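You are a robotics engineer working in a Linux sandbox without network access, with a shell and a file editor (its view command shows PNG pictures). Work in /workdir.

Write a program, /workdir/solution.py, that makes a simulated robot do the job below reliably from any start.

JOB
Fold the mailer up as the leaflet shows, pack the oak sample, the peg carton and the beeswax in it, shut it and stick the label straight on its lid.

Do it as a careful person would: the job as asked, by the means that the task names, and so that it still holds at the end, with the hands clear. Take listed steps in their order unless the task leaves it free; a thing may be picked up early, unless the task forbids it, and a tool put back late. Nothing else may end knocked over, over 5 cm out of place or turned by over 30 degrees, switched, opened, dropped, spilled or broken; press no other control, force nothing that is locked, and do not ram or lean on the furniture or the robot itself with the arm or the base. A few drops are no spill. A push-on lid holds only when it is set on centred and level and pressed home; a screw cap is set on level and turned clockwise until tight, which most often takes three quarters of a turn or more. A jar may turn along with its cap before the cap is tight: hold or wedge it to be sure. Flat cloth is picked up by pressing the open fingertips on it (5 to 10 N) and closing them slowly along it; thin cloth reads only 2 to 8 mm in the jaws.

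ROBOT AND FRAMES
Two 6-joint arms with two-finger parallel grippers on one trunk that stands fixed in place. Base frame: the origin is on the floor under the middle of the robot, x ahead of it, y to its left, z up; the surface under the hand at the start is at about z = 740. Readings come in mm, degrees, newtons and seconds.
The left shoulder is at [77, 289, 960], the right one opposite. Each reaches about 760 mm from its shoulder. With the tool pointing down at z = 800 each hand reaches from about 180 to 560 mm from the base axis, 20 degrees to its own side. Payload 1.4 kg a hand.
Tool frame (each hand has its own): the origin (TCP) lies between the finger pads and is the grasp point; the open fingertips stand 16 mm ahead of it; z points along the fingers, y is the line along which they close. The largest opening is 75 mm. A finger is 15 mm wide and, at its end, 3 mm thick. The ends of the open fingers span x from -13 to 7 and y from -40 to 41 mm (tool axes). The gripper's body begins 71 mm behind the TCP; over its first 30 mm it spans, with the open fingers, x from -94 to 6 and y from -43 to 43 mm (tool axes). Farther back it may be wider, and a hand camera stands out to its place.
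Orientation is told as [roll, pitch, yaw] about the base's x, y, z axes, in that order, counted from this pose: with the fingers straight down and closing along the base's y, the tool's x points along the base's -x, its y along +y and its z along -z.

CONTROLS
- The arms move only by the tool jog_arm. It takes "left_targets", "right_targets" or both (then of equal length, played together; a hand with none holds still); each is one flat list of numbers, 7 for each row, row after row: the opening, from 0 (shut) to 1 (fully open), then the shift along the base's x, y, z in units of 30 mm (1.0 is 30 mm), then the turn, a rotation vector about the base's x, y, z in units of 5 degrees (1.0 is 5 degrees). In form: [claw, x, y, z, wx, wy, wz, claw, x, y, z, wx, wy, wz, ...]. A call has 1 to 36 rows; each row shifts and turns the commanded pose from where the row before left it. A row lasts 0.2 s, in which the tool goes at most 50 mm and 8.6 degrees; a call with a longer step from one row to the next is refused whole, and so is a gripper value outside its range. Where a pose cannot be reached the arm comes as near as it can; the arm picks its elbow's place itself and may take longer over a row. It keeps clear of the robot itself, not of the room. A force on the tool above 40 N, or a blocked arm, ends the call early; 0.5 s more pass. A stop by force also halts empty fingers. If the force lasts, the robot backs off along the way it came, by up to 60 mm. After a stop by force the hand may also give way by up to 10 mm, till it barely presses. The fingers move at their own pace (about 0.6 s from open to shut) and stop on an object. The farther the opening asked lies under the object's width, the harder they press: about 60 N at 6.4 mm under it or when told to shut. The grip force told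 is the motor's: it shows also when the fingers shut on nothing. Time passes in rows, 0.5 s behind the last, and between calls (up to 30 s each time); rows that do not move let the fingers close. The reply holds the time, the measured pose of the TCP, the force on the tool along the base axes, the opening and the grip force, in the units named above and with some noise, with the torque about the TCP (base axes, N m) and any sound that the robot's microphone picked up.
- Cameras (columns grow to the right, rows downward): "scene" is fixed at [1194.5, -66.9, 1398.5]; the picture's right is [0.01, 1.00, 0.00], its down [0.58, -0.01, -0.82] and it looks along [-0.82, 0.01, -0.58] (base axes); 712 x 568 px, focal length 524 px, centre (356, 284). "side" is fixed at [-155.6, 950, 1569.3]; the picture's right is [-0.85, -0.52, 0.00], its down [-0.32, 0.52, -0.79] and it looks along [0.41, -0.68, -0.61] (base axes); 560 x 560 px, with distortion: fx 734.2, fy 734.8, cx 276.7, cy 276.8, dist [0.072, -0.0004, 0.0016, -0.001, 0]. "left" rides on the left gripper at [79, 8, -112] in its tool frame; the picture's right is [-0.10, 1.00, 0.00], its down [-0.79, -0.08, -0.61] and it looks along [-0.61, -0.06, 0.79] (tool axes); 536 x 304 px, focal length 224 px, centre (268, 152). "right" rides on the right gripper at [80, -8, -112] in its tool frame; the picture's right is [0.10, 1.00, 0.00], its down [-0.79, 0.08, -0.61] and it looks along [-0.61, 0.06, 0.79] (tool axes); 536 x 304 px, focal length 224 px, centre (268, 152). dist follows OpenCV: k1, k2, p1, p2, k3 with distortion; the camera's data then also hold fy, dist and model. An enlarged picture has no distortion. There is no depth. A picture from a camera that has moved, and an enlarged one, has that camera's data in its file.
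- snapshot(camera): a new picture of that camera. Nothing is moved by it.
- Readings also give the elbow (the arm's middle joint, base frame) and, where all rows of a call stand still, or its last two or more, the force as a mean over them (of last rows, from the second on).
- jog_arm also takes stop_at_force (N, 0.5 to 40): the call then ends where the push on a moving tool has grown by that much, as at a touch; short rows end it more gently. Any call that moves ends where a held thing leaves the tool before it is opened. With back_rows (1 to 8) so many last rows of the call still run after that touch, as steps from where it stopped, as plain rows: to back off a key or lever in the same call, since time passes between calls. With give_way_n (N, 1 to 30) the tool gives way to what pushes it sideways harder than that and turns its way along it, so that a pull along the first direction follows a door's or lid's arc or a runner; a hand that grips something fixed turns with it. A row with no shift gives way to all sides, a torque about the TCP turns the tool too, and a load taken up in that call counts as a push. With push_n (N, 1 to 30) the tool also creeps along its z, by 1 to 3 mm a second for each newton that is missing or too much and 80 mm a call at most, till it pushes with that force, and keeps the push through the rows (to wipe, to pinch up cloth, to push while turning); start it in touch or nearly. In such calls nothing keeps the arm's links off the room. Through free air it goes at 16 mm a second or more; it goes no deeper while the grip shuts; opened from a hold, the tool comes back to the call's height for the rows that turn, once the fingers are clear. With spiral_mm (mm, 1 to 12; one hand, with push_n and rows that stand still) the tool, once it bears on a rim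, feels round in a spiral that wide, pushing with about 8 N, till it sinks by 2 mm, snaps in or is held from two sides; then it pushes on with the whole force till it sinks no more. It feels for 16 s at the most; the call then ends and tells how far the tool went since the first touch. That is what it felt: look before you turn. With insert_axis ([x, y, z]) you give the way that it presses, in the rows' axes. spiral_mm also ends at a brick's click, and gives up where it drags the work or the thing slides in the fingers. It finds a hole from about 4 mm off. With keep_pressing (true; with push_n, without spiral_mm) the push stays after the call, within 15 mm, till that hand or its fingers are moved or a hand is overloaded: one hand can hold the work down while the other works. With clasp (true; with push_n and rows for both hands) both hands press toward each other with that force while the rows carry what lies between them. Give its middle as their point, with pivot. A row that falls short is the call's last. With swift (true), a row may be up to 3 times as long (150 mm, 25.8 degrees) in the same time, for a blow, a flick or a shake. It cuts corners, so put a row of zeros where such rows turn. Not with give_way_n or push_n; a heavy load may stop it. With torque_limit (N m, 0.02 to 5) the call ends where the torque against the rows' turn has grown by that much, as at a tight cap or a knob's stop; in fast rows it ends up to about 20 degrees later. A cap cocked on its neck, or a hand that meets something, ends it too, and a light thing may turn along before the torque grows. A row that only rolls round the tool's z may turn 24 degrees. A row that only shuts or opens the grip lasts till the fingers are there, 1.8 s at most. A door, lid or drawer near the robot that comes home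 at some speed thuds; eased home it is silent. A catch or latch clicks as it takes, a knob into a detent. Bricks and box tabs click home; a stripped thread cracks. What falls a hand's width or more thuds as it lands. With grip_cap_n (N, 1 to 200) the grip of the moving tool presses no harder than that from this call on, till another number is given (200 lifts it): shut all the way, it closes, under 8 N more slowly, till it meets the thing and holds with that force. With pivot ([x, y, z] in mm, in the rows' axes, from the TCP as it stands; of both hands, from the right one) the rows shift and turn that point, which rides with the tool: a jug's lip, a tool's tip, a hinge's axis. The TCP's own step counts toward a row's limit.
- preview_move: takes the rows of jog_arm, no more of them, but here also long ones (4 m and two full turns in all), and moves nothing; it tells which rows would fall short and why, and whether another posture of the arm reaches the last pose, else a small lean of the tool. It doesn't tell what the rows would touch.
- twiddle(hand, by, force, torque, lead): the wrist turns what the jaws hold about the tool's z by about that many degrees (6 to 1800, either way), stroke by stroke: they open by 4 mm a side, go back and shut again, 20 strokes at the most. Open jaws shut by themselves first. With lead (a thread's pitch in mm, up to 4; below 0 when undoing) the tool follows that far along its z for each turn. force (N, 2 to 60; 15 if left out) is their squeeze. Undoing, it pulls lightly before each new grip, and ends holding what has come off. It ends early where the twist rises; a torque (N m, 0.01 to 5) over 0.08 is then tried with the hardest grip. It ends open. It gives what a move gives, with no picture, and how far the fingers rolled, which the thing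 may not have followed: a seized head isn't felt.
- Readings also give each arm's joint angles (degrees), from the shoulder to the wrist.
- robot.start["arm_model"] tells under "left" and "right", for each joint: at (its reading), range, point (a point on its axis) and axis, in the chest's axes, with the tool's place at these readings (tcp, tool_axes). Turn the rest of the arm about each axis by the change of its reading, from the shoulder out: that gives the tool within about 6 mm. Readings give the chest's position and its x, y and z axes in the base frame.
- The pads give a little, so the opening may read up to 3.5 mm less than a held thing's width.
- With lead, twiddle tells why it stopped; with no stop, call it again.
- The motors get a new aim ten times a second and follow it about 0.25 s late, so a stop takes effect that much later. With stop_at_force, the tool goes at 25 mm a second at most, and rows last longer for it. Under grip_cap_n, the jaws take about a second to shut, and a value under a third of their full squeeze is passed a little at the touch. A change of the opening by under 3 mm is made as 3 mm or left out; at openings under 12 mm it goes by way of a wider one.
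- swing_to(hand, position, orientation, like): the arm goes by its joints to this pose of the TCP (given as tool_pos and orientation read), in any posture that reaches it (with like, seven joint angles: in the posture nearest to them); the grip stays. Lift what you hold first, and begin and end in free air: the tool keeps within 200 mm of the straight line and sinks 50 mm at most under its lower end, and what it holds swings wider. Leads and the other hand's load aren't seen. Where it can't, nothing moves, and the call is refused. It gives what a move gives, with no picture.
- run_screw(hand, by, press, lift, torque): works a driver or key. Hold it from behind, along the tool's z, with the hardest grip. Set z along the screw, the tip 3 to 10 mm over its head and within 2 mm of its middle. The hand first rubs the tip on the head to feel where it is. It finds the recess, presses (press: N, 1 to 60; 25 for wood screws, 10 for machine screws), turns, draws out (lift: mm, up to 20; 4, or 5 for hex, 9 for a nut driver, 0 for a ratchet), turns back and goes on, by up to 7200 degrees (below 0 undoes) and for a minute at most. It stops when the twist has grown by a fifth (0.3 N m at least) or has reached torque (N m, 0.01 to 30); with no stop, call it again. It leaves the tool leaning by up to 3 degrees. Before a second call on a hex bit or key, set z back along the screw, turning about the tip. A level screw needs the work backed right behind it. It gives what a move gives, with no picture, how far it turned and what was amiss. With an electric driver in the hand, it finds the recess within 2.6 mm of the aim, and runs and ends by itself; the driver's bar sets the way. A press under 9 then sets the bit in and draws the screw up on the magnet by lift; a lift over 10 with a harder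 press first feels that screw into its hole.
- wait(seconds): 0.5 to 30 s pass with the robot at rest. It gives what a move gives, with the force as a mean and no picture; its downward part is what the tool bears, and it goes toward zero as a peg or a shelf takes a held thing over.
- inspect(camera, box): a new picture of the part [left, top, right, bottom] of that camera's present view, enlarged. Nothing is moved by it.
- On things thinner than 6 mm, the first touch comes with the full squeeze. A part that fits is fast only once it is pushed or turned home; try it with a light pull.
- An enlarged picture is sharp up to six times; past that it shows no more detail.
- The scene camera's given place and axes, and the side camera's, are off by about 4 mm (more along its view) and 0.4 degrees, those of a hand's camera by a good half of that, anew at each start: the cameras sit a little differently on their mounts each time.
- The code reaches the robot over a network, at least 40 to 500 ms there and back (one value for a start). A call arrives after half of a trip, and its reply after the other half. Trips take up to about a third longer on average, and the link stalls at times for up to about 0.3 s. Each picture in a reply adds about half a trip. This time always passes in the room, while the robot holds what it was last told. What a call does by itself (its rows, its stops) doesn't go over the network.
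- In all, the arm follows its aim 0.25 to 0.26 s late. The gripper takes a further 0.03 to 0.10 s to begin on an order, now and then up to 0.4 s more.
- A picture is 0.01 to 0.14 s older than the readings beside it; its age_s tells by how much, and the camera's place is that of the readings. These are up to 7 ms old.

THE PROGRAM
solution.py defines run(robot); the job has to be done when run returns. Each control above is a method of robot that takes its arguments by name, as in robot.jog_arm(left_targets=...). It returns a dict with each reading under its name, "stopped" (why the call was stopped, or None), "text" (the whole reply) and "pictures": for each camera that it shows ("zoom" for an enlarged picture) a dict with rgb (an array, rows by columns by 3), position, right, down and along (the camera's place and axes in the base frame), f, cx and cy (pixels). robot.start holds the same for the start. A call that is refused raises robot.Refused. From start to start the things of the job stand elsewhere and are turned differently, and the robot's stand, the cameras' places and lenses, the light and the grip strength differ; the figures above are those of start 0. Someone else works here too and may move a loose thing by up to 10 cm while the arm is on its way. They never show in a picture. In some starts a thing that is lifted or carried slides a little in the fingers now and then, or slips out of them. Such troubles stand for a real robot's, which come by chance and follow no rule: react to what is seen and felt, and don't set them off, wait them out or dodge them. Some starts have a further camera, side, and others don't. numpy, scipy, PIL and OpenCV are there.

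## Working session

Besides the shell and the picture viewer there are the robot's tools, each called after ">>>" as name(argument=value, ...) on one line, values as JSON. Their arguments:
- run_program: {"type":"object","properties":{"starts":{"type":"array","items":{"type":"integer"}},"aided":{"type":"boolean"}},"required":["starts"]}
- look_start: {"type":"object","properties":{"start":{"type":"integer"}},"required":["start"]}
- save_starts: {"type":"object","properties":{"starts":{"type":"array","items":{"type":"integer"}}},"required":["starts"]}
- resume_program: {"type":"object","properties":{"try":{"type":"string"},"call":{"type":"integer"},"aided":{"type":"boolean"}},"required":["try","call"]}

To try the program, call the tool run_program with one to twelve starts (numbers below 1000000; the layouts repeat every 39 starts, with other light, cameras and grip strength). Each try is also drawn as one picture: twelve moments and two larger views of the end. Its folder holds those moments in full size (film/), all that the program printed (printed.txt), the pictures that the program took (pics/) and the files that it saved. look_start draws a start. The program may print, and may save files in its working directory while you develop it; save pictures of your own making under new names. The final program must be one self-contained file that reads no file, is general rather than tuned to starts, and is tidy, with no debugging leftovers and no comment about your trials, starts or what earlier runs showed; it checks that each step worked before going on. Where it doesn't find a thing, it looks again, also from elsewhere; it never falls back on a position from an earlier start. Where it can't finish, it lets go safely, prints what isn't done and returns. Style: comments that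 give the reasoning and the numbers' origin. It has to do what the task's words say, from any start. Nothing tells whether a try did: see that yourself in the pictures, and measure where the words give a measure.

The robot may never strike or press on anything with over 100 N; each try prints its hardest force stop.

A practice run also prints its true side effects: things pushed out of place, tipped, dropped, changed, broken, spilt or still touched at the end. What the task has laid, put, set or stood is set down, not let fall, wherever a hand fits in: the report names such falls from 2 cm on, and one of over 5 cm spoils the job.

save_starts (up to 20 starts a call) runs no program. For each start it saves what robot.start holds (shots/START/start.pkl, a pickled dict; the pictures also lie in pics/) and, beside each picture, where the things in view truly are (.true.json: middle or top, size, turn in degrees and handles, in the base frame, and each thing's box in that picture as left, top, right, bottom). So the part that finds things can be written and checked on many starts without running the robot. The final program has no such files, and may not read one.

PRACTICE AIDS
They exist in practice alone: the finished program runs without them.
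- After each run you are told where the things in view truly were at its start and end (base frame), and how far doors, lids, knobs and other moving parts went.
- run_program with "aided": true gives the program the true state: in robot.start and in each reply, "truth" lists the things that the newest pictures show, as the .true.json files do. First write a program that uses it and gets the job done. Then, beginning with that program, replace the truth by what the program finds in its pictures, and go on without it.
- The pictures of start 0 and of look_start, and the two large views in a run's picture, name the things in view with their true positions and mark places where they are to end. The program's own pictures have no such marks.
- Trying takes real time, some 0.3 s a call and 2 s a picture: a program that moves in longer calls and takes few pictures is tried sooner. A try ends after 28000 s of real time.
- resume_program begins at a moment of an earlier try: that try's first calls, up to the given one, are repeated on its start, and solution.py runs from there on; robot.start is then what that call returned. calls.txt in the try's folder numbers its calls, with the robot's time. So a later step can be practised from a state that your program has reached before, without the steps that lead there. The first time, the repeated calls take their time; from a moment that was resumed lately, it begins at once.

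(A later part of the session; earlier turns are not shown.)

```bash
cd /workdir; cat src/a_geo.py src/d_move.py
```

```text
import cv2
import numpy as np
from scipy.spatial.transform import Rotation

X, Y, Z = np.eye(3)
TABLE = 740.0
CARD = 3.0
HANDS = ("left", "right")


# ---------------------------------------------------------------- poses (4 x 4, mm and degrees)

def unit(v):
    return np.asarray(v, float) / np.linalg.norm(v)


def pose(R, p):
    T = np.eye(4)
    T[:3, :3], T[:3, 3] = R, p
    return T


def shift(x=0.0, y=0.0, z=0.0):
    return pose(np.eye(3), (x, y, z))


def spin(axis, degrees, about=(0, 0, 0)):
    """A turn about the line through `about` along the unit vector `axis`."""
    x, y, z = axis
    K = np.array([[0, -z, y], [z, 0, -x], [-y, x, 0]])
    R = np.eye(3) + np.sin(np.radians(degrees)) * K + (1 - np.cos(np.radians(degrees))) * K @ K
    return pose(R, about - R @ about)


def nudge(six, about):
    """A turn by the rotation vector six[3:] about a point, then a shift by six[:3]."""
    angle = np.linalg.norm(six[3:])
    return shift(*six[:3]) @ spin(six[3:] / max(angle, 1e-12), angle, about)


def between(A, B):
    """The shift and the rotation vector that take pose A to pose B."""
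    return np.r_[B[:3, 3] - A[:3, 3], Rotation.from_matrix(B[:3, :3] @ A[:3, :3].T).as_rotvec(degrees=True)]


def inverse(T):
    return pose(T[:3, :3].T, -T[:3, :3].T @ T[:3, 3])


def apply(T, points):
    return np.asarray(points, float) @ T[:3, :3].T + T[:3, 3]


def cos(degrees):
    return np.cos(np.radians(degrees))


def sin(degrees):
    return np.sin(np.radians(degrees))


# ---------------------------------------------------------------- the blank

def mirrored(half):
    return half + [(-u, v) for u, v in reversed(half)]


def blank_panels():
    """name -> (parent, point on the crease, crease axis, outline), as the blank lies flat."""
    notch = [(11 * cos(a), -127.5 + 11 * sin(a)) for a in (70, 35, 0)]
    corner = [(55 + 22 * cos(a), 283 + 22 * sin(a)) for a in (0, 22, 45, 68, 90)]
    panels = {
        "floor": (None, (0, 0), X, mirrored([(93.2, -59), (93.2, 59)])),
        "front": ("floor", (0, -59), -X, mirrored(notch + [(90.3, -127.5), (90.3, -59)])),
        "back": ("floor", (0, 59), X, mirrored([(90.3, 59), (90.3, 128)])),
        "lid": ("back", (0, 128), X, mirrored([(82.4, 128), (82.4, 243)])),
        "tuck": ("lid", (0, 243), X, mirrored([(77, 243)] + corner)),
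    }
    ear = [(90, 62), (141, 62), (144, 65), (144, 110.5), (119, 124), (90, 125.3)]
    one_side = {
        "front ear": ("front", 90, [(u, -v) for u, v in ear]),
        "back ear": ("back", 90, ear),
        "outer": ("floor", 93.2, [(93.2, -60.2), (162.3, -60.2), (162.3, 60.2), (93.2, 60.2)]),
        "top": ("outer", 162.3, [(162.3, -56.3), (169.2, -56), (169.2, 56), (162.3, 56.3)]),
        "inner": ("top", 169.2, [(169.2, -56), (235.3, -52.8), (235.3, 52.8), (169.2, 56)]),
        "wing": ("lid", 81.7, [(81.7, 130.5), (91, 131.4), (99.3, 134.6), (111.2, 142.7), (124, 155.2),
                               (136.6, 171.6), (141, 179.4), (141, 214.5), (81.7, 236)]),
    }
    for side, s in (("right", 1), ("left", -1)):
        for name, (parent, crease, outline) in one_side.items():
            parent = f"{side} {parent}" if parent in one_side else parent
            panels[f"{side} {name}"] = (parent, (s * crease, 0), -s * Y, [(s * u, v) for u, v in outline])
    return {name: (parent, np.array([*at, CARD / 2]), axis, np.array([(u, v, CARD / 2) for u, v in outline]))
            for name, (parent, at, axis, outline) in panels.items()}


PANELS = blank_panels()
CREASES = list(PANELS)[1:]


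def panel_frames(floor, angles):
    """name -> the pose that carries the flat blank's coordinates to where that panel is."""
    frames = {"floor": floor}
    for name in CREASES:
        parent, at, axis, _ = PANELS[name]
        frames[name] = frames[parent] @ spin(axis, angles.get(name, 0.0), at)
    return frames


def lineage(name):
    """The creases between the floor and a panel."""
    return [] if name == "floor" else lineage(PANELS[name][0]) + [name]


def panel_map():
    """Which panel (counted from 1) each square millimetre of the flat blank belongs to."""
    owner = np.zeros((640, 640), np.uint8)
    for k, (_, _, _, outline) in enumerate(PANELS.values()):
        cv2.fillPoly(owner, [np.round((outline[:, :2] + 320) * 8).astype(np.int32)], k + 1, shift=3)
    return owner


OWNER = panel_map()


def owner_at(points):
    ij = np.clip(np.nan_to_num(points[..., :2]) + 320.5, 0, 639).astype(int)
    return OWNER[ij[..., 1], ij[..., 0]]


def edge_samples():
    """A point every 4 mm round each panel: its panel, place and outward normal, and whether the edge is cut."""
    panel, points, normals = [], [], []
    for k, (_, _, _, outline) in enumerate(PANELS.values()):
        following = np.roll(outline, -1, 0)
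        sense = np.sign(np.cross(outline, following)[:, 2].sum())
        for a, b in zip(outline, following):
            n = max(1, int(np.linalg.norm(b - a) / 4))
            panel += [k] * n
            points += [a + (b - a) * (i + 0.5) / n for i in range(n)]
            normals += [sense * np.cross(unit(b - a), Z)] * n
    panel, points, normals = np.array(panel), np.array(points), np.array(normals)
    cut = np.ones(len(panel), bool)
    for k, (parent, at, axis, _) in enumerate(PANELS.values()):
        if parent:
            on_crease = np.linalg.norm(np.cross(points - at, axis), axis=1) < 1
            beside = owner_at(points + 2 * normals) == k + 1
            cut &= ~(on_crease & ((panel == k) | beside))
    return panel, points, normals, cut


EDGE_PANEL, EDGE_POINT, EDGE_NORMAL, EDGE_CUT = edge_samples()


# ---------------------------------------------------------------- kinematics

REAL_JOINTS = [0, 1, 3, 4, 5, 6]


class Chain:
    """Kinematics of one arm, from the table in robot.start."""

    def __init__(self, start, hand):
        model = start["arm_model"][hand]
        chest = pose(np.array(start["chest axes"], float).T, start["chest position"])
        self.at = np.array(model["at"])[REAL_JOINTS]
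        self.limits = np.array(model["range"])[REAL_JOINTS]
        self.points = apply(chest, np.array(model["point"])[REAL_JOINTS])
        self.axes = np.array([unit(chest[:3, :3] @ a) for a in np.array(model["axis"])[REAL_JOINTS]])
        self.tool = chest @ pose(Rotation.from_matrix(np.array(model["tool_axes"]).T).as_matrix(), model["tcp"])

    def forward(self, q):
        """The tool's pose, and each joint's point and axis."""
        T, points, axes = np.eye(4), np.zeros((6, 3)), np.zeros((6, 3))
        for k in range(6):
            points[k], axes[k] = T[:3, :3] @ self.points[k] + T[:3, 3], T[:3, :3] @ self.axes[k]
            T = T @ spin(self.axes[k], q[k] - self.at[k], self.points[k])
        return T @ self.tool, points, axes

    def jacobian(self, q):
        """mm and degrees at the TCP for each degree of each joint."""
        tool, points, axes = self.forward(q)
        return np.vstack([np.radians(np.cross(axes, tool[:3, 3] - points)).T, axes.T])

    def solve(self, tool, q):
        """The joint angles for a pose, sought from q on, and how far they miss it (a degree counts as 4 mm)."""
        weight = np.array([1, 1, 1, 4, 4, 4.0])
        for _ in range(40):
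            miss = between(self.forward(q)[0], tool) * weight
            if np.abs(miss).max() < 0.05:
                break
            J = self.jacobian(q) * weight[:, None]
            step = np.linalg.solve(J.T @ J + 0.05 * np.eye(6), J.T @ miss)
            q = np.clip(q + step * min(1, 20 / np.abs(step).max()), *self.limits.T)
        return q, np.abs(miss).max()


# ---------------------------------------------------------------- moving

OPEN = 75.0
ROW = 0.2
# Degrees that each joint gives for a newton metre.
GIVE = np.array([0.72, 0.72, 0.72, 5.7, 5.7, 5.7])


class Hindered(Exception):
    """A step did not go as it should."""


class Aim:
    """Where a hand is to be: its true pose, its opening, and the force that it is to put on the tool point `at`."""

    def __init__(self, tool, width, force=(0, 0, 0), at=(0, 0, 16)):
        self.tool, self.width, self.force, self.at = tool, width, np.array(force, float), np.array(at, float)

    def moved(self, T):
        return Aim(T @ self.tool, self.width, T[:3, :3] @ self.force, self.at)

    def but(self, width=None, force=None):
        return Aim(self.tool, self.width if width is None else width, self.force if force is None else force, self.at)

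    def mirrored(self):
        flip = np.diag([-1.0, 1, 1, 1]) @ self.tool @ np.diag([1.0, -1, 1, 1])
        return Aim(flip, self.width, self.force * (-1, 1, 1), self.at * (1, -1, 1))

    def toward(self, other, share):
        tool = nudge(between(self.tool, other.tool) * share, self.tool[:3, 3]) @ self.tool
        return Aim(tool, other.width, self.force + (other.force - self.force) * share, other.at)


def aim(point, camera, lean=(0, 0), width=0.0, force=(0, 0, 0), at=(0, 0, 16)):
    """The hand with its point `at` on `point`, fingers down, the camera's side toward the bearing `camera`,
    and its top leant toward +u and then toward +v by `lean`."""
    turn = spin(-X, lean[1]) @ spin(Y, lean[0]) @ spin(Z, camera) @ spin(X, 180)
    return Aim(shift(*point) @ turn @ shift(*-np.array(at, float)), width, force, at)


def fingertip(width, finger=0):
    """The corners of a fingertip (+1 or -1 along the tool's y), or of both (0)."""
    sides = [s * (width / 2 + y) for s in ([finger] if finger else [1, -1]) for y in (0, 4.5)]
    return np.array([(x, y, 16.3) for x in (-8.5, 7) for y in sides])


def touch(point, way, camera, lean=(0, 0), width=0.0, force=(0, 0, 0), finger=0):
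    """As `aim`, with the fingertip that leads along `way` just touching the plane across it at `point`."""
    corners = fingertip(width, finger)
    middle = corners.mean(0)
    turn = aim(point, camera, lean).tool[:3, :3]
    ahead = ((corners - middle) @ turn.T @ way).max()
    return aim(np.array(point) - ahead * np.array(way), camera, lean, width, force, middle)


def finger_skin(width, finger):
    """Points on the edges of a finger's last 44 mm (or of both fingers'), from its outline in the pictures."""
    z = np.arange(16.3, -28, -1.5)
    slope, back = np.interp(-z, (-16.3, 0, 20, 33), (-8.5, -19.5, -32, -48)), np.interp(-z, (-16.3, 0, 12, 28), (4.5, 5.5, 8, 14))
    return np.concatenate([np.c_[x + 0 * z, s * (width / 2 + y) + 0 * z, z] for s in ([finger] if finger else [1, -1])
                           for x, y in ((7, 0), (7, back), (-8.5, back), (slope, 0), (slope, 4.5))])


def against(panel, frame, spot, camera, lean, width=0.0, finger=0, force=(0, 0, 0)):
    """The hand with its fingertip behind `spot` of a panel, so near that the finger touches the outer face.
    `force` is told in the flat blank's axes."""
    tip = fingertip(width, finger).mean(0)
    hand = aim(apply(frame, (*spot, 0)), camera, lean, width, frame[:3, :3] @ force, tip)
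    skin = apply(inverse(frame) @ hand.tool, finger_skin(width, finger))
    over = skin[owner_at(skin) == list(PANELS).index(panel) + 1, 2].max()
    return hand.moved(shift(*-over * frame[:3, 2]))


def hooked(frame, edge, inward, camera, lean, tip, overlap=0.0, along=0.0, across=0.0, width=0.0):
    """The hand with its point `tip` reaching `overlap` past a panel's edge, behind its outer face. It pushes
    `along` the panel (`inward` from the edge) and `across` it."""
    inward, normal = frame[:3, :3] @ inward, frame[:3, 2]
    hand = aim(apply(frame, (*edge, 0)), camera, lean, width, along * inward + across * normal, tip)
    fingers = hand.tool[:3, 2]
    return hand.moved(shift(*overlap * (fingers if fingers @ normal < 0 else inward)))


class Arm:
    """Turns aims into rows. The joints stick till the command leads them by a certain angle, which is learnt."""

    def __init__(self, world, hand, start):
        self.world, self.hand, self.chain = world, hand, world.chains[hand]
        self.lead = np.outer([-1, 1], [0.3, 1.0, 0.8, 0.6, 0.6, 0.4])
        self.way, self.adrift = np.zeros(6), False
        self.read(start)
        self.command, self.aim, self.aim_q = self.told, Aim(self.tool(), OPEN), self.q

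    def read(self, reply):
        turn = Rotation.from_euler("xyz", reply[self.hand + "_orientation"], degrees=True).as_matrix()
        self.told = pose(turn @ np.diag([-1.0, 1, -1]), reply[self.hand + "_tool_pos"])
        self.q = self.chain.solve(self.told, np.array(reply[self.hand + "_joint angles"])[REAL_JOINTS])[0]
        self.width = reply[self.hand + "_width"]
        self.force = np.array(reply[self.hand + "_contact_force"])

    def tool(self):
        return self.world.correction(self.hand, self.q, self.way) @ self.told

    def torques(self, q, goal):
        wrench = np.r_[goal.force, np.cross(goal.tool[:3, :3] @ goal.at, goal.force) * np.radians(1)]
        return wrench @ self.chain.jacobian(q) / np.radians(1) / 1000

    def row(self, goal):
        q = self.aim_q
        for _ in range(2):
            q = self.chain.solve(inverse(self.world.correction(self.hand, q, self.way)) @ goal.tool, q)[0]
        told = inverse(self.world.correction(self.hand, q, self.way)) @ goal.tool
        load = GIVE * self.torques(q, goal)
        change = q - self.aim_q + 0.3 * (load - GIVE * self.torques(self.aim_q, self.aim))
        self.way = np.clip(self.way + change / 0.1, -1, 1)
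        lead = self.lead.mean(0) + (self.lead[1] - self.lead[0]) / 2 * self.way + load
        command = self.chain.forward(q + lead)[0] @ inverse(self.chain.forward(q)[0]) @ told
        step = between(self.command, command)
        self.command, self.aim, self.aim_q = command, goal, q
        n = int(max(np.linalg.norm(step[:3]) / 48, np.linalg.norm(step[3:]) / 8.3)) + 1
        return [[goal.width / OPEN, *(step[:3] / n / 30), *(step[3:] / n / 5)]] * n

    def learn(self):
        lead = self.chain.solve(self.command, self.q)[0] - self.q
        for side, moved in enumerate((self.way < -0.99, self.way > 0.99)):
            self.lead[side, moved] += 0.7 * np.clip(lead - self.lead[side], -0.8, 0.8)[moved]

    def restart(self):
        """Lets the next move set out from where the hand is, not from where it was to be."""
        self.aim, self.aim_q = Aim(self.tool(), self.aim.width), self.q


class Rig:
    """The robot, as told in the world's true frame."""

    def __init__(self, robot):
        self.robot = robot
        self.world = World(robot.start)
        self.arms = {hand: Arm(self.world, hand, robot.start) for hand in HANDS}
        for hand in HANDS:
            self.world.mounts[hand] = find_mount(View(robot.start["pictures"][hand]), hand)[0]

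    def call(self, tool, **arguments):
        return getattr(self.robot, tool)(**arguments)

    def play(self, paths, speed, rest=0, **options):
        """Takes each hand through its aims (the hands' n-th aims together) at `speed` mm a second."""
        rows = {hand: [] for hand in paths}
        for k in range(max(map(len, paths.values()))):
            legs = {hand: (self.arms[hand].aim, path[min(k, len(path) - 1)]) for hand, path in paths.items()}
            count = 1
            for begin, end in legs.values():
                change = between(begin.tool, end.tool)
                length = max(np.linalg.norm(change[:3]), np.linalg.norm(change[3:]) * 3,
                             np.linalg.norm(end.force - begin.force) * 2)
                count = max(count, length / (speed * ROW), np.linalg.norm(change[3:]) / 7.5)
            count = int(np.ceil(count - 0.05))
            for i in range(count):
                for hand, (begin, end) in legs.items():
                    rows[hand] += self.arms[hand].row(begin.toward(end, (i + 1) / count))
                for made in rows.values():
                    made += [[made[-1][0]] + [0] * 6] * (max(map(len, rows.values())) - len(made))
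        for made in rows.values():
            made += [[made[-1][0]] + [0] * 6] * rest
        total = max(map(len, rows.values()))
        for first in range(0, total, 36):
            reply = self.call("jog_arm", **options, **{
                hand + "_targets": [float(x) for row in made[first:first + 36] for x in row] for hand, made in rows.items()})
            for arm in self.arms.values():
                arm.read(reply)
            if reply["stopped"] or "out of reach" in reply["text"]:
                for hand in paths:
                    self.arms[hand].command, self.arms[hand].adrift = self.arms[hand].told, True
                    self.arms[hand].restart()
                raise Hindered(reply["stopped"] or "a pose was out of reach")
        return reply

    def go(self, speed=170, within=None, **paths):
        """Through free air; with `within`, it corrects till the fingertips are so many mm from the last aims."""
        for _ in range(4):
            for hand in paths:
                self.arms[hand].restart()
            self.play(paths, speed, rest=1 if within else 0)
            for hand in paths:
                self.arms[hand].learn()
            paths = {hand: path[-1:] for hand, path in paths.items() if within and np.linalg.norm(
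                apply(self.arms[hand].tool(), path[-1].at) - apply(path[-1].tool, path[-1].at)) > within}
            if not paths:
                break

    def anchor(self, hand):
        """A stop leaves the commanded pose unknown; in free air, a swing to where the hand is sets it anew."""
        arm = self.arms[hand]
        turn = Rotation.from_matrix(arm.told[:3, :3] @ np.diag([-1.0, 1, -1])).as_euler("xyz", degrees=True)
        arm.command, arm.adrift = arm.told, False
        arm.read(self.call("swing_to", hand=hand, position=arm.told[:3, 3].tolist(), orientation=turn.tolist()))

    def push(self, speed=50, rest=0, **paths):
        """In touch with something: the lag tells nothing about the joints' friction then."""
        return self.play(paths, speed, rest)

    def view(self, name, picture=None):
        view = View(picture or self.call("snapshot", camera=name)["pictures"][name])
        view.name = name
        if name in HANDS:
            view.q, view.way = self.arms[name].q, self.arms[name].way
        self.world.place(view)
        view.hidden = np.maximum(*(hand_mask(view, arm.tool(), arm.width) for arm in self.arms.values()))
        return view

    def look(self, *names, **options):
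        return self.world.fit([self.view(name) for name in names], **options)
```

```bash
cd /workdir; cat src/e_work.py src/g_fold.py src/y_dev.py src/z_exp.py
```

```text
# ---------------------------------------------------------------- folding

def hinge(crease, angle):
    _, at, axis, _ = PANELS[crease]
    return spin(axis, angle, at)


def steps(first, last, size=14):
    return np.linspace(first, last, int(abs(last - first) / size) + 2)


def blend(x, knots, *rows):
    """Each row's value at x, of values told at the knots."""
    return [np.interp(x, knots, row) for row in rows]


OTHER = {"left": "right", "right": "left"}
NOTHING = np.zeros(3)
PARKED = aim((200, -10, 100), 0, (20, 0), OPEN)


class Worker(Rig):
    """Moves about the mailer. All are told in its frame, as for the right hand; the left mirrors them."""

    def placed(self, hand, aims):
        return [(a.mirrored() if hand == "left" else a).moved(self.world.floor()) for a in aims]

    def own(self, hand):
        """The hand's last aim, as the moves tell it."""
        last = self.arms[hand].aim.moved(inverse(self.world.floor()))
        return last.mirrored() if hand == "left" else last

    def angle(self, crease):
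        return self.world.angles()[crease]

    def panel(self, hand, name, changed=()):
        """A panel's frame as the hand's moves tell it, with some creases at other angles than now."""
        angles = {crease.replace(hand, "right") if hand in crease else crease.replace("right", "left"): angle
                  for crease, angle in self.world.angles().items()}
        return panel_frames(np.eye(4), {**angles, **dict(changed)})[name]

    def move(self, hand, *aims, **options):
        self.go(**options, **{hand: self.placed(hand, aims)})

    def press(self, hand, *aims, speed=50, rest=0):
        return self.push(speed, rest, **{hand: self.placed(hand, aims)})

    def park(self, *hands):
        paths = {}
        for hand in hands:
            now = self.own(hand).but(force=NOTHING)
            height = apply(now.tool, now.at)[2]
            paths[hand] = self.placed(hand, [now.moved(shift(z=max(105 - height, 0))), PARKED])
        self.go(**paths)
        for hand in hands:
            if self.arms[hand].adrift:
                self.anchor(hand)

    def survey(self, ranges=(), slid=3, cameras=HANDS):
        """Looks how the mailer lies; `ranges` tell between which angles the creases that were worked on may be."""
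        world, views = self.world, [self.view(name) for name in cameras]
        ranges = dict(ranges)
        choices = {world.index(crease): steps(*span, 2.5) for crease, span in ranges.items()}
        if slid > 5:
            choices.update({index: world.x[index] + np.linspace(-1, 1, 15) * reach
                            for index, reach in zip(world.at["mailer"], (slid, slid, slid / 3))})
        world.search(views, choices)
        for crease in ranges:
            world.expect(crease, self.angle(crease), 4)
        world.loosen(slid, slid / 3)
        return world.fit(views)

    def hold(self, hand, spot, camera, lean, width=0, force=22):
        """Presses the mailer on the table with the fingertips."""
        down = touch((*spot, CARD), -Z, camera, lean, width)
        self.move(hand, down.moved(shift(z=105)), down.moved(shift(z=6)))
        self.press(hand, down, down.but(force=-force * Z), speed=70)

    def let_go(self, hand):
        self.press(hand, self.own(hand).but(force=NOTHING), speed=100)
        self.park(hand)


# ---------------------------------------------------------------- folding

class Folder(Pusher):
    def turn_up(self, hand, crease, edge, top, across):
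        """Turns a flat ear or side flap up to `top` degrees with the outer finger's pad.

        The pad bears on the cut edge with 3.5 N, so that friction carries the edge; from 35 degrees on the
        fingertip slips down behind it."""
        def pad(angle, along=0.0, across=0.0, overlap=0.0):
            frame = self.panel(hand, "right " + crease, {"right " + crease: angle})
            overlap = max(overlap, np.interp(angle, (35, 70), (0, 10)))
            lean = np.interp(angle, (10, 60), (8, 27))
            return hooked(frame, edge, -X, -90, (lean, 0), (0, -16, 16.3), overlap, along, across, 32)

        rest = self.angle(f"{hand} {crease}")
        gap = max(apply(pad(rest).tool, pad(rest).at)[2], 0)
        overlap = min(gap, 10)
        clear = pad(rest, overlap=overlap).moved(shift(-0.5 + overlap / 2)).but(40)
        self.move(hand, clear.moved(shift(z=105)), clear.moved(shift(z=5)), within=1)
        self.survey((), 1)
        down = -self.DOWN * Z * (gap < 10)
        self.press(hand, clear.but(force=down), speed=30, rest=1)
        self.press(hand, pad(rest, overlap=overlap).but(force=down / 3 - self.N * X), speed=30, rest=1); self.show("edge", hand)
        path = [pad(a, np.interp(a, (30, 75), (self.N, 0)), across, overlap) for a in steps(rest, top, 10)[1:]]
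        self.press(hand, *path[:2], speed=50); self.show("20", hand)
        self.press(hand, *path[2:], speed=70)
        if top > 160:
            self.press(hand, pad(top, 0, 4), rest=1)
        self.show("top", hand)
        free = 0.55 * top - 14
        self.press(hand, *[pad(a) for a in steps(top, free, 25)], pad(free).moved(shift(15)), speed=170)
        self.park(hand)
        self.survey({f"{hand} {crease}": (0, 100)})

    N, DOWN = 3.5, 3

    def fold_back_ear(self, hand):
        self.hold(OTHER[hand], (55, 52), -90, (20, 0))
        for _ in range(4):
            self.turn_up(hand, "back ear", (144, 88), 174, 1.2)
            if self.angle(hand + " back ear") > 84:
                break
        self.let_go(OTHER[hand])

    def start_front(self, hand):
        """Holds the flat front wall down and lifts the rest by a back ear, which creases the front wall."""
        def pinch(front, width):
            return aim((90, 94, 30), -90, (0, -7), width).moved(spin(X, front, (0, -59, CARD / 2)))

        self.hold(OTHER[hand], (28, -104), 0, (33, 0))
        around = pinch(0, 30)
        self.move(hand, around.moved(shift(z=80)), around)
        self.press(hand, around.but(0), rest=4); self.show("pinched", hand)
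        self.press(hand, *[pinch(a, 0).but(force=(0, 0, 2 * min(a / 10, 1))) for a in steps(0, 58)], speed=90, rest=1); self.show("lifted", hand)
        self.press(hand, *[pinch(a, 0) for a in steps(58, 8)], speed=120); self.show("lowered", hand)
        self.press(hand, pinch(8, 30), rest=2)
        self.move(hand, pinch(8, 30).moved(shift(z=60)))
        self.park(hand)
        self.let_go(OTHER[hand])
        self.survey({"front": (0, 50), "back": (0, 20), hand + " back ear": (70, 110)}, 8)

    def fold_front(self, hand, top):
        def pushing(angle, along=0.0, across=3.0):
            lean = blend(angle, (28, 95), (3, 6), (-10, -14))
            return hooked(hinge("front", angle), (36, -127.5), Y, 0, lean, (0, 0, 16.3), 14, along, across)

        rest = self.angle("front")
        near = pushing(rest, 0, 0).moved(shift(0, -12, 0))
        self.move(hand, near.moved(shift(0, 25, 70)), near.moved(shift(z=25)), near)
        self.press(hand, *[pushing(a, np.interp(a, (35, 80), (3, 0)), np.interp(a, (rest, rest + 45), (0.5, 3.5)))
                           for a in steps(rest, top)], speed=60, rest=1); self.show("pressed", hand)
        self.press(hand, *[pushing(a, 0, 0) for a in steps(top, 65)], speed=120)
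        self.park(hand)
        self.survey({"front": (20, 100)})

    def fold_front_ear(self, hand, top):
        def pushing(angle, gap=0.0, force=0.0):
            frame = self.panel(hand, "right front ear", {"right front ear": angle})
            camera, *lean = blend(angle, (0, 90, 172), (-73, -53, -49), (18, 16, 14), (-13, 4, 14))
            return against("right front ear", frame, (133, -93), camera, lean, force=force * Z).moved(shift(*-gap * frame[:3, 2]))

        rest = self.angle(hand + " front ear")
        near = pushing(rest, 12)
        self.move(hand, near.moved(shift(z=75)), near)
        self.press(hand, *[pushing(a, 0, np.interp(a, (rest, rest + 30), (0.5, 2))) for a in steps(rest, top)], speed=70, rest=1); self.show("pressed", hand)
        self.press(hand, *[pushing(a) for a in steps(top, 75, 25)], pushing(75, 10), speed=170)
        self.park(hand)
        self.survey({hand + " front ear": (0, 100), "front": (70, 100)})


import pickle, os, copy, time, traceback, glob, re
np.set_printoptions(precision=1, suppress=True, linewidth=200)
FAKE = os.environ.get('V'); NUMBER = int(FAKE or re.findall(r'start(\d+)', os.getcwd())[-1])
class Stub:
    def __init__(s, robot, start): s.robot, s.start = robot, start
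    def __getattr__(s, k): return getattr(s.robot, k)
TOP = globals().get('Packer', Folder)
class Dev(TOP):
    def __init__(s, robot):
        s.n = 0; s.tr = {}; s.fits = []; s.out = open('log.txt', 'a'); s.clock = 0; s.done = None; s.fresh = []; c = None; now = robot.start
        if now['clock'] > 1:
            f = min(glob.glob(f'/workdir/ckpt/{NUMBER}_*.pkl'), key=lambda f: (round(abs(float(f[:-4].split('_')[-1]) - now['clock']), 1), -os.path.getmtime(f)))
            c = pickle.load(open(f, 'rb')); robot = Stub(robot, c['start']); s.say('resumed', f, now['clock'])
        s.upd(robot.start); s.cams = {k: View(v) for k, v in robot.start['pictures'].items() if k not in HANDS}
        super().__init__(robot)
        if c:
            s.__dict__.update(c['dev']); s.world.__dict__.update(c['world'])
            for h, a in s.arms.items():
                a.__dict__.update(c[h]); a.aim = Aim(**c[h + 'aim']); a.read(now)
        fit = s.world.fit
        def logged(views, *a, **o):
            w = s.world; x, P = w.x.copy(), w.P.copy(); g = fit(views, *a, **o); vs = []
            for v in views:
                v = copy.copy(v); v.rgb = v.rgb.clip(0, 255).astype(np.uint8); vs.append(v.__dict__)
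            s.fits.append(dict(n=s.n, views=vs, x0=x, P0=P, x=w.x.copy(), mounts=w.mounts, truth={k: s.tr[k] for k in s.fresh}))
            if s.done: s.say(f'   look {s.n} {g[0]}/{g[1]}', w.x[w.at['mailer']], ' '.join(f'{s.short(k)}={a:.0f}' for k, a in w.angles().items() if abs(a) > 1.5), '|', s.state())
            return g
        s.world.fit = logged
    def checkpoint(s, name):
        s.done = name
        if FAKE: return
        s.call('wait', seconds=0.5)
        c = dict(start=s.robot.start, dev={k: v for k, v in s.__dict__.items() if k in ('n', 'tr', 'done') + KEEP}, world={k: v for k, v in s.world.__dict__.items() if k not in ('chains', 'fit')})
        for h, a in s.arms.items(): c[h] = {k: v for k, v in a.__dict__.items() if k not in ('world', 'chain', 'aim')}; c[h + 'aim'] = a.aim.__dict__
        pickle.dump(c, open(f'/workdir/ckpt/{NUMBER}_{name}_{s.clock}.pkl', 'wb')); s.say(f'== {name} done at call {s.n} t={s.clock:.0f}')
    def upd(s, r):
        for t in r.get('truth', []): s.tr[t['name']] = t
        if 'truth' in r: s.fresh = [t['name'] for t in r['truth']]
        s.clock = r.get('clock', s.clock)
    def call(s, tool, **a):
        r = super().call(tool, **a); s.n += 1; s.upd(r)
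        if tool in ('jog_arm', 'swing_to', 'wait'):
            extra = [l for l in r['text'].split('\n') if not any(l.startswith(k) for k in ('clock', 'left_', 'right_', 'chest', 'left joints allow', 'right joints allow', 'stops so far'))]
            if extra: s.say('  ', s.n, extra)
        return r
    def say(s, *a): print(*a, file=s.out, flush=True)
    def short(s, k): return ''.join(w[0] for w in k.split()) if ' ' in k else k[:2]
    def now(s, k, default=0): return s.tr.get('mailer ' + k, {}).get('now', default)
    def zoom(s, name, P, half):
        v = s.cams[name]; p = v.project(P); h = half * v.f[0] / v.depth(P)
        return s.call('inspect', camera=name, box=[int(p[0] - h), int(p[1] - h), int(p[0] + h), int(p[1] + h)])
    def peek(s, half=200):
        for n in s.cams: s.zoom(n, s.world.floor()[:3, 3] + (0, 0, 50), half)
    def state(s):
        m = s.tr.get('mailer')
        return ("M=%.0f,%.0f,%.0f,%.0f,%.0f " % (*m['centre'], m['yaw'], m['tilt']) if 'mailer' in s.fresh else '') + ' '.join(s.short(n[7:]) + f"={s.tr[n]['now']:.0f}" for n in s.fresh if abs(s.tr[n].get('now', 0)) >= 1.5)
    def show(s, tag, *hs):
        B = inverse(s.world.floor()); out = f"{s.n} t={s.clock:.0f} {tag}:"
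        for h in hs:
            a = s.arms[h]; p = apply(B @ a.tool(), a.aim.at)
            out += f" {h[0]} {np.round(p).astype(int)} err{np.round(p - apply(B @ a.aim.tool, a.aim.at)).astype(int)} w{a.width:.0f}"
        s.say(out, s.state())
    def outlines(s, low, tall):
        out = []
        for n, t in s.tr.items():
            if n in ('oak sample', 'peg carton', 'beeswax', 'label'):
                a, b = (120, 125) if n == 'label' else t['size'][:2]
                out.append((flat(t['centre']) + heading(t['yaw']) * (np.array([a + b * 1j, a - b * 1j, -a - b * 1j, -a + b * 1j]) / 2 + (28j if n == 'label' else 0)), tall if n == 'label' else low))
        return out
    def save(s):
        pickle.dump(dict(start={k: v for k, v in s.robot.start.items() if k != 'pictures'}, fits=s.fits), open('log.pkl', 'wb'))
KEEP = ()
def run(robot):
    d = Dev(robot); todo = stages(d); names = [n for n, _ in todo]
    try:
        for name, step in todo[names.index(d.done) + 1 if d.done else 0:]:
            step(); d.checkpoint(name)
    except Exception: print(traceback.format_exc())
    d.save()
def calibrate(d):
    w = d.world; m = d.tr['mailer']; w.reset(w.at['mailer'], [*m['centre'][:2], m['yaw']], [1, 1, .5])
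    for h in HANDS: w.fit([d.view(h, d.robot.start['pictures'][h])], (30, 30, 20, 20, 12, 8, 5, 3, 2, 2))
    B = shift(*w.floor()[:3, 3]) @ spin(Z, -90)
    for (u, v, z), cam, lean in (((140, 20, 130), -80, (0, 0)), ((130, -30, 90), -40, (25, -12)), ((130, 20, 100), 0, (5, 0)), ((120, 0, 70), 0, (25, 0))):
        d.go(left=[aim((-u, v, z), -180 - cam, (-lean[0], lean[1]), OPEN).moved(B)], right=[aim((u, v, z), cam, lean, OPEN).moved(B)])
        d.look('left', 'right', reaches=(20, 12, 8, 5, 3, 2, 2))
    d.park(*HANDS)
def place(x, y, yaw): return shift(x, y, TABLE) @ spin(Z, yaw)
def stages(d):
    def fake(**k):
        if FAKE:
            for c, a in k.items(): d.world.expect(c.replace('_', ' '), a, 1)
    def flap(h): d.hold(h, (203, 0), 0, (30, 0), OPEN, 25)
    return [('cal', lambda: calibrate(d)),
            ('place', lambda: (d.bring([(395, y, -90) for y in range(-30, 31, 10)]), d.park(*HANDS))),
            ('rbe', lambda: (fake(right_back_ear=85), d.fold_back_ear('right'))),
            ('lbe', lambda: (fake(left_back_ear=85), d.fold_back_ear('left'))),
            ('start', lambda: (d.start_front('right'), fake(front=26))),
            ('front', lambda: (flap('left'), d.fold_front('right', 170), fake(front=88))),
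            ('rfe', lambda: (d.fold_front_ear('right', 175), fake(right_front_ear=90), d.let_go('left'))),
            ('lfe', lambda: (flap('right'), d.fold_front_ear('left', 175), fake(left_front_ear=90), d.let_go('right'), d.peek())),
            ]
```

```bash
cd /workdir; cat src/b_see.py src/c_world.py
```

```text
# ---------------------------------------------------------------- pictures

def balanced(rgb):
    """Takes out a camera's colour cast: the wooden table gets 0.68 of its red as blue, the card 2.2 times."""
    red, green, blue = rgb[::3, ::3].reshape(-1, 3).T + 1
    tints = []
    for ratio, kind in ((0.68, (red > 1.2 * blue) & (red > 70) & (green > 0.75 * red) & (green < 0.97 * red)),
                        (2.2, (blue > 1.65 * red) & (blue > 55) & (green > 1.25 * red))):
        if kind.mean() > 0.03:
            tints.append(np.median(blue[kind] / red[kind]) / ratio)
    tint = np.clip(np.mean(tints), 0.8, 1.25) if tints else 1.0
    return rgb * np.float32([tint ** 0.5, 1, tint ** -0.5])


class View:
    """A picture with its camera."""

    def __init__(self, picture):
        self.rgb = balanced(np.asarray(picture["rgb"]).astype(np.float32))
        axes = np.array([picture["right"], picture["down"], picture["along"]], float).T
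        self.told = pose(Rotation.from_matrix(axes).as_matrix(), picture["position"])
        self.camera = self.told
        self.f = np.array([picture["f"], picture.get("fy", picture["f"])])
        self.centre = np.array([picture["cx"], picture["cy"]]) - 0.5
        self.dist = picture.get("dist")
        self.size = np.array(self.rgb.shape[1::-1])

    def project(self, points):
        d = apply(inverse(self.camera), points)
        xy = d[..., :2] / np.maximum(d[..., 2:], 1e-3)
        if self.dist is not None:
            k1, k2, p1, p2, k3 = self.dist
            x, y = xy[..., 0], xy[..., 1]
            r2 = np.minimum(x * x + y * y, 2.0)
            k = 1 + r2 * (k1 + r2 * (k2 + r2 * k3))
            xy = np.stack([x * k + 2 * p1 * x * y + p2 * (r2 + 2 * x * x),
                           y * k + 2 * p2 * x * y + p1 * (r2 + 2 * y * y)], -1)
        return xy * self.f + self.centre

    def depth(self, points):
        return (np.asarray(points, float) - self.camera[:3, 3]) @ self.camera[:3, 2]

    def shows(self, points, margin=0):
        p = self.project(points)
        return (self.depth(points) > 30) & np.all((p >= margin) & (p <= self.size - 1 - margin), -1)


def pick(image, pixels):
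    """The image's values at a table of pixels; not a number outside of it."""
    p = np.clip(pixels, -99, 9999).astype(np.float32)
    return cv2.remap(image, p[..., 0], p[..., 1], cv2.INTER_LINEAR,
                     borderMode=cv2.BORDER_CONSTANT, borderValue=(np.nan,) * 3)


def robust_step(J, misses, width, prior, start):
    """Least squares that pays little heed to misses far over `width`; `prior` pulls start + step to zero."""
    step = np.zeros(len(start))
    for _ in range(6):
        weight = 1 / (1 + ((misses - J @ step) / width) ** 2) ** 2 / (2 * width) ** 2
        information = J.T @ (J * weight[:, None]) + prior
        step = np.linalg.solve(information, J.T @ (weight * misses) - prior @ start)
    return step, information


def nominal_mount(hand):
    s = 1 if hand == "left" else -1
    axes = [[-0.0975 * s, 0.9952, 0], [-0.7871, -0.077 * s, -0.612], [-0.6091, -0.0597 * s, 0.7908]]
    return pose(Rotation.from_matrix(np.array(axes).T).as_matrix(), (79.5, 7.75 * s, -111.35))


# A finger's outline as its camera sees it, in tool axes with y counted from the pad.
FINGER_BACK = [(6, y, z) for y, z in ((2.67, 14), (3.01, 12), (3.35, 10), (3.89, 7), (4.42, 4), (5.14, 0), (5.84, -4),
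                                      (6.55, -8), (7.51, -12), (9.15, -16), (10.83, -20), (12.51, -24), (14.18, -28))]
FINGER_PAD = [(x, 0, z) for x, z in ((-8.12, 13), (-9.93, 11), (-12.52, 8), (-16.12, 4), (-19.13, 0), (-21.68, -4),
                                     (-24.24, -8), (-26.82, -12), (-29.42, -16), (-31.94, -20))]
FINGER_END = [(6, 1.5, 15.49)]


def find_mount(view, hand):
    """Where the camera truly sits in the tool's frame, from the outline of the dark, fully open fingers."""
    nominal = nominal_mount(hand)
    bright = view.rgb.max(2)
    lines = [(np.array(line) + 37.5 * Y) * (1, s, 1) for s in (1, -1) for line in (FINGER_BACK, FINGER_PAD, FINGER_END)]
    view.camera = nominal
    normals = []
    for line, sense in zip(lines, (1, -1, 0, -1, 1, 0)):
        across = np.gradient(view.project(line), axis=0)[:, ::-1] * (1, -1) if sense else np.array([[0, -1.0]])
        normals += [unit(a) * (sense * np.sign(a[0]) or 1) for a in across]
    points, normals = np.concatenate(lines), np.array(normals)

    def pixels(error):
        view.camera = nudge(error, nominal[:3, 3]) @ nominal
        return view.project(points)

    error = np.zeros(6)
    for reach in (14, 12, 8, 4, 2):
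        p = pixels(error)
        steps = np.arange(-reach - 3, reach + 3.1, 0.5)
        line = pick(bright, p[:, None] + normals[:, None] * steps[:, None])
        rise = line[:, 4:] - line[:, :-4]
        contrast = rise / (line[:, :-4] + 15)
        near = contrast[:, 3:-3].argmax(1)[:, None] + np.arange(7)
        weight = np.maximum(np.take_along_axis(rise, near, 1), 1e-3) ** 2
        misses = (weight * steps[near + 2]).sum(1) / weight.sum(1)
        J = np.stack([((pixels(error + e / 20) - p) * normals).sum(1) * 20 for e in np.eye(6)], 1)
        clear = contrast.max(1) > 0.15
        error = error + robust_step(J[clear], misses[clear], reach / 8,
                                    np.diag(np.array([3, 3, 3, 0.2, 0.2, 0.2]) ** -2), error)[0]
    return nudge(error, nominal[:3, 3]) @ nominal, np.mean(clear & (np.abs(misses) < 0.6))


def hand_mask(view, tool, width):
    """The part of a picture that a gripper covers."""
    mask = np.zeros(view.size[::-1], np.uint8)
    blade = np.array([(7, -1, 17), (7, 4, 17), (-8, -1, 17), (7, 10, -12), (7, 31, -62), (-57, -1, -26), (7, -1, -62),
                      (-98, -1, -44), (-98, 28, -62), (-98, -1, -62)]) + width / 2 * Y
    body = [(x, y, z) for x in (7, -98) for y in (-56, 56) for z in (-60, -100)]
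    for part in (blade, blade * (1, -1, 1), body):
        points = apply(tool, part)
        if view.depth(points).min() > 5:
            hull = cv2.convexHull(np.round(np.clip(view.project(points), -3000, 3000)).astype(np.int32))
            cv2.fillConvexPoly(mask, hull, 1)
    return mask


def card_votes(view):
    """At half size: 1 where a view shows blue card, -1 where it shows wood, 0 where the robot may be in the way."""
    red, _, blue = cv2.resize(view.rgb, None, fx=0.5, fy=0.5, interpolation=cv2.INTER_AREA).transpose(2, 0, 1)
    return (blue > 1.45 * red + 3).astype(np.float32) - (red > 1.2 * blue + 3)


def silhouette(view, frames, shape):
    """The half-size pixels that the blank covers."""
    mask = np.zeros(shape, np.uint8)
    for name, frame in frames.items():
        corners = apply(frame, PANELS[name][3])
        if view.depth(corners).min() > 10:
            cv2.fillPoly(mask, [np.round(view.project(corners) * 4 - 2).astype(np.int32)], 1, shift=3)
    return mask


def first_card(frames, eye, points):
    """How far beyond each point the ray from the eye first meets the blank (mm; below 0 in front of it)."""
    nearest = np.full(len(points), np.inf)
    for k, frame in enumerate(frames.values()):
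        back = inverse(frame)
        origin, rays = apply(back, eye), (points - eye) @ back[:3, :3].T
        t = (CARD / 2 - origin[2]) / np.where(np.abs(rays[:, 2]) < 1e-6, 1e-6, rays[:, 2])
        hit = (t > 0) & (owner_at(origin + rays * t[:, None]) == k + 1)
        nearest[hit] = np.minimum(nearest[hit], t[hit])
    return (nearest - 1) * np.linalg.norm(points - eye, axis=1)


class Edges:
    """The blank's edges that a view should show, and where it does show them."""

    def __init__(self, view, frames, hidden):
        eye = view.camera[:3, 3]
        T = np.array(list(frames.values()))[EDGE_PANEL]
        middle = np.einsum("nij,nj->ni", T[:, :3, :3], EDGE_POINT) + T[:, :3, 3]
        out = np.einsum("nij,nj->ni", T[:, :3, :3], EDGE_NORMAL)
        sight = (eye - middle) / np.linalg.norm(eye - middle, axis=1, keepdims=True)
        facing = (sight * T[:, :3, 2]).sum(1)
        points = middle + T[:, :3, 2] * np.sign(facing)[:, None] * CARD / 2
        across = np.cross(np.cross(T[:, :3, 2], out), sight)
        across /= np.maximum(np.linalg.norm(across, axis=1, keepdims=True), 1e-9)
        across *= np.sign((across * out).sum(1))[:, None]
        scale = view.f[0] / np.maximum(view.depth(points), 1)
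        # Against more card an edge shows only by its brown cut face, if that is over a pixel wide.
        gap = np.maximum(3.5, 2.5 / scale)[:, None]
        bare = np.isinf(first_card(frames, eye, points + across * gap))
        cut_width = -CARD * np.sign(facing) * (across * T[:, :3, 2]).sum(1) * scale
        keep = view.shows(points, 4) & (np.abs(facing) > 0.17) & (first_card(frames, eye, points) > -4)
        keep &= bare | (EDGE_CUT & (cut_width > 1.2))
        pixels = view.project(points)
        ij = np.clip(np.round(pixels), 0, view.size - 1).astype(int)
        keep &= hidden[ij[:, 1], ij[:, 0]] == 0
        self.panel, self.points, self.bare = EDGE_PANEL[keep], points[keep], bare[keep]
        self.pixels = pixels[keep]
        along = view.project(self.points + np.cross(T[keep, :3, 2], out[keep]) / 10) - self.pixels
        normal = along[:, ::-1] * (1, -1) / np.maximum(np.linalg.norm(along, axis=1, keepdims=True), 1e-9)
        # Pixels along the normal for each millimetre that a point moves along x, y and z.
        slope = np.stack([((view.project(self.points + e / 10) - self.pixels) * normal).sum(1) * 10 for e in (X, Y, Z)], 1)
        sense = np.sign((slope * across[keep]).sum(1))[:, None]
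        self.normal, self.scale = normal * sense, np.linalg.norm(slope, axis=1)
        self.across = slope * sense / self.scale[:, None]

    def search(self, view, reach):
        """For each point, how many mm outward the nearest end of the blue lies, and whether there is one in reach."""
        n = int(min(self.scale.max() * reach, 100)) + 8
        steps = np.arange(-n, n + 1)
        line = pick(view.rgb, self.pixels[:, None] + self.normal[:, None] * steps[:, None])
        # Wood and cut edges have 0.68 of their red as blue, so this is near zero on both.
        blue = line[..., 2] - 0.68 * line[..., 0]
        card = line[..., 2] > 1.45 * line[..., 0] + 3
        warm = line[..., 0] > 1.12 * line[..., 2] + 2
        k = np.arange(3, len(steps) - 7)
        level = np.where(self.bare, 0.5, 0.62)[:, None] * (blue[:, k - 2] + blue[:, k - 3]) / 2
        edge = card[:, k - 2] & card[:, k - 3] & (blue[:, k] >= level) & (blue[:, k + 1] < level)
        # Grey beyond an edge is the robot in front of the card.
        edge &= np.where(self.bare[:, None], warm[:, k + 2] | warm[:, k + 4] | warm[:, k + 7],
                         warm[:, k + 1] | warm[:, k + 2] | card[:, k + 4] | card[:, k + 7])
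        distance = np.where(edge, np.abs(steps[k] + 0.5), np.inf)
        best, rows = distance.argmin(1), np.arange(len(distance))
        a, b = blue[rows, k[best]], blue[rows, k[best] + 1]
        offset = steps[k[best]] + (a - level[rows, best]) / np.maximum(a - b, 1e-3)
        found = distance.min(1) < np.maximum(self.scale * reach, 2)
        return np.where(found, offset, 0) / self.scale, found


# ---------------------------------------------------------------- what is known

class World:
    """A Kalman filter over the errors of both arms, the fixed cameras, the mailer's place and its creases."""

    def __init__(self, start):
        self.chains = {hand: Chain(start, hand) for hand in HANDS}
        spread = {"mailer": [30, 30, 10], "creases": [0.2] * len(CREASES)}
        for hand in HANDS:
            spread[hand, "joints"] = [1, 1.5, 1.5, 3, 3, 3]
            spread[hand, "base"] = [10, 10, 8, 0.7, 0.7, 0.7]
            spread[hand, "tool"] = [1, 1, 1]
            spread[hand, "sag"] = [0.15, 0.15, 0.2]
            spread[hand, "play"] = [0.04, 0.03, 0.03, 0.07, 0.07, 0.07]
            spread[hand, "drift"] = DRIFT
        for camera in ("scene", "side"):
            spread[camera] = [5, 5, 5, 0.4, 0.4, 0.4]
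        ends = np.cumsum([len(s) for s in spread.values()])
        self.at = {key: np.arange(end - len(s), end) for (key, s), end in zip(spread.items(), ends)}
        self.x = np.zeros(ends[-1])
        self.P = np.diag(np.concatenate(list(spread.values())) ** 2.0)
        for hand in HANDS:
            self.x[self.at[hand, "sag"]] = (0.28, 0.1, 0.42)
            self.x[self.at[hand, "play"]] = (-0.14, -0.02, 0, -0.03, -0.04, -0.08)
        self.mounts = {hand: nominal_mount(hand) for hand in HANDS}
        self.last_seen_at = {hand: self.chains[hand].at for hand in HANDS}

    def floor(self):
        x, y, yaw = self.x[self.at["mailer"]]
        return shift(x, y, TABLE) @ spin(Z, yaw)

    def angles(self):
        return dict(zip(CREASES, self.x[self.at["creases"]]))

    def frames(self):
        return panel_frames(self.floor(), self.angles())

    def reset(self, index, values, spread):
        self.x[index] = values
        self.P[index, :] = self.P[:, index] = 0
        self.P[index, index] = np.square(spread)

    def index(self, crease):
        return self.at["creases"][CREASES.index(crease)]

    def expect(self, crease, angle, spread):
        self.reset([self.index(crease)], angle, spread)

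    def loosen(self, mm, degrees):
        """The mailer may have slid by about that much."""
        index = self.at["mailer"]
        self.P[index, index] += np.square([mm, mm, degrees])

    def sag(self, hand, q):
        """What each of the three pitch joints bears: the reach of the next joint's middle, in units of 250 mm."""
        tool, points, axes = self.chains[hand].forward(q)
        middles = np.array([points[3], (points[3] + points[5]) / 2, (points[5] + tool[:3, 3]) / 2])
        return np.cross(middles - points[1:4], -Z) @ axes[1] / (250, 250, 100)

    def correction(self, hand, q, way):
        """The pose that carries the tool from where it is read to where it is."""
        chain, x, at = self.chains[hand], self.x, self.at
        error = x[at[hand, "joints"]] + x[at[hand, "drift"]] + x[at[hand, "play"]] * way
        error[1:4] += x[at[hand, "sag"]] * self.sag(hand, q)
        return (nudge(x[at[hand, "base"]], chain.points[0]) @ chain.forward(q + error)[0]
                @ shift(*x[at[hand, "tool"]]) @ inverse(chain.forward(q)[0]))

    def place(self, view):
        """Sets the view's camera; returns a point and how the camera moves about it with each unknown."""
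        A = np.zeros((6, len(self.x)))
        if view.name not in HANDS:
            about = view.told[:3, 3]
            view.camera = nudge(self.x[self.at[view.name]], about) @ view.told
            A[:, self.at[view.name]] = np.eye(6)
            return about, A
        hand, chain = view.name, self.chains[view.name]
        tool = self.correction(hand, view.q, view.way) @ view.told @ inverse(nominal_mount(hand))
        view.camera = tool @ self.mounts[hand]
        J = chain.jacobian(view.q)
        A[:, self.at[hand, "joints"]] = A[:, self.at[hand, "drift"]] = J
        A[:, self.at[hand, "sag"]] = J[:, 1:4] * self.sag(hand, view.q)
        A[:, self.at[hand, "play"]] = J * view.way
        A[:, self.at[hand, "base"]] = np.eye(6)
        A[:3, self.at[hand, "base"][3:]] = np.radians(np.cross(np.eye(3), tool[:3, 3] - chain.points[0])).T
        A[:3, self.at[hand, "tool"]] = tool[:3, :3]
        return tool[:3, 3], A

    def wander(self, hand, q):
        """The part of an arm's error that no model holds fades as the arm leaves the place where it was seen."""
        kept = 0.8 * np.exp(-np.linalg.norm(q - self.last_seen_at[hand]) / 60)
        index = self.at[hand, "drift"]
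        self.x[index] *= kept
        self.P[index, :] *= kept
        self.P[:, index] *= kept
        self.P[index, index] += (1 - kept ** 2) * np.square(DRIFT)
        self.last_seen_at[hand] = q

    def misses(self, view, reach):
        """How far the view's edges lie from where they are expected, and how the unknowns move them."""
        about, A = self.place(view)
        frames = self.frames()
        edges = Edges(view, frames, view.hidden)
        if len(edges.points) == 0:
            return edges, np.zeros((0, len(self.x))), np.zeros(0), np.zeros(0, bool)
        misses, found = edges.search(view, reach)
        points, across = edges.points, edges.across
        J = -np.hstack([across, np.radians(np.cross(points - about, across))]) @ A
        J[:, self.at["mailer"]] = np.c_[across[:, :2], np.radians(np.cross(points - frames["floor"][:3, 3], across)[:, 2])]
        for k, name in enumerate(CREASES):
            _, at, axis, _ = PANELS[name]
            rides = np.array([name in lineage(panel) for panel in PANELS])[edges.panel]
            moment = np.radians(np.cross(points - apply(frames[name], at), across)) @ frames[name][:3, :3] @ axis
            J[:, self.at["creases"][k]] = moment * rides
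        return edges, J, misses, found

    def search(self, views, choices):
        """Tries each unknown's values (index -> values) in turn, and keeps those whose silhouette covers most card."""
        votes = [card_votes(view) for view in views]

        def score(index, value):
            self.x[index] = value
            frames = self.frames()
            return sum(cv2.mean(vote * silhouette(view, frames, vote.shape))[0] for view, vote in zip(views, votes))

        for index, values in list(choices.items()) * min(len(choices), 3):
            # Of values that look alike, the one that was expected wins.
            values = sorted([self.x[index], *values], key=lambda value: abs(value - self.x[index]))
            self.x[index] = values[int(np.argmax([score(index, value) - 2e-6 * k for k, value in enumerate(values)]))]

    def fit(self, views, reaches=(12, 8, 5, 3, 2, 2)):
        """Moves the unknowns till the blank's edges lie on those in the views. Returns the share that does."""
        for view in views:
            if view.name in HANDS:
                self.wander(view.name, view.q)
        before, prior = self.x.copy(), np.linalg.inv(self.P)
        for reach in reaches:
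            parts = [self.misses(view, reach) for view in views]
            J, misses, found = (np.concatenate([part[k] for part in parts]) for k in (1, 2, 3))
            step, information = robust_step(J[found], misses[found], reach / 3, prior, self.x - before)
            self.x = self.x + step
        self.P = np.linalg.inv(information)
        for view in views:
            self.place(view)
        good = found & (np.abs(misses - J @ step) < 1.2)
        return good.sum(), len(good)


DRIFT = [0.08, 0.1, 0.1, 0.2, 0.2, 0.2]
```

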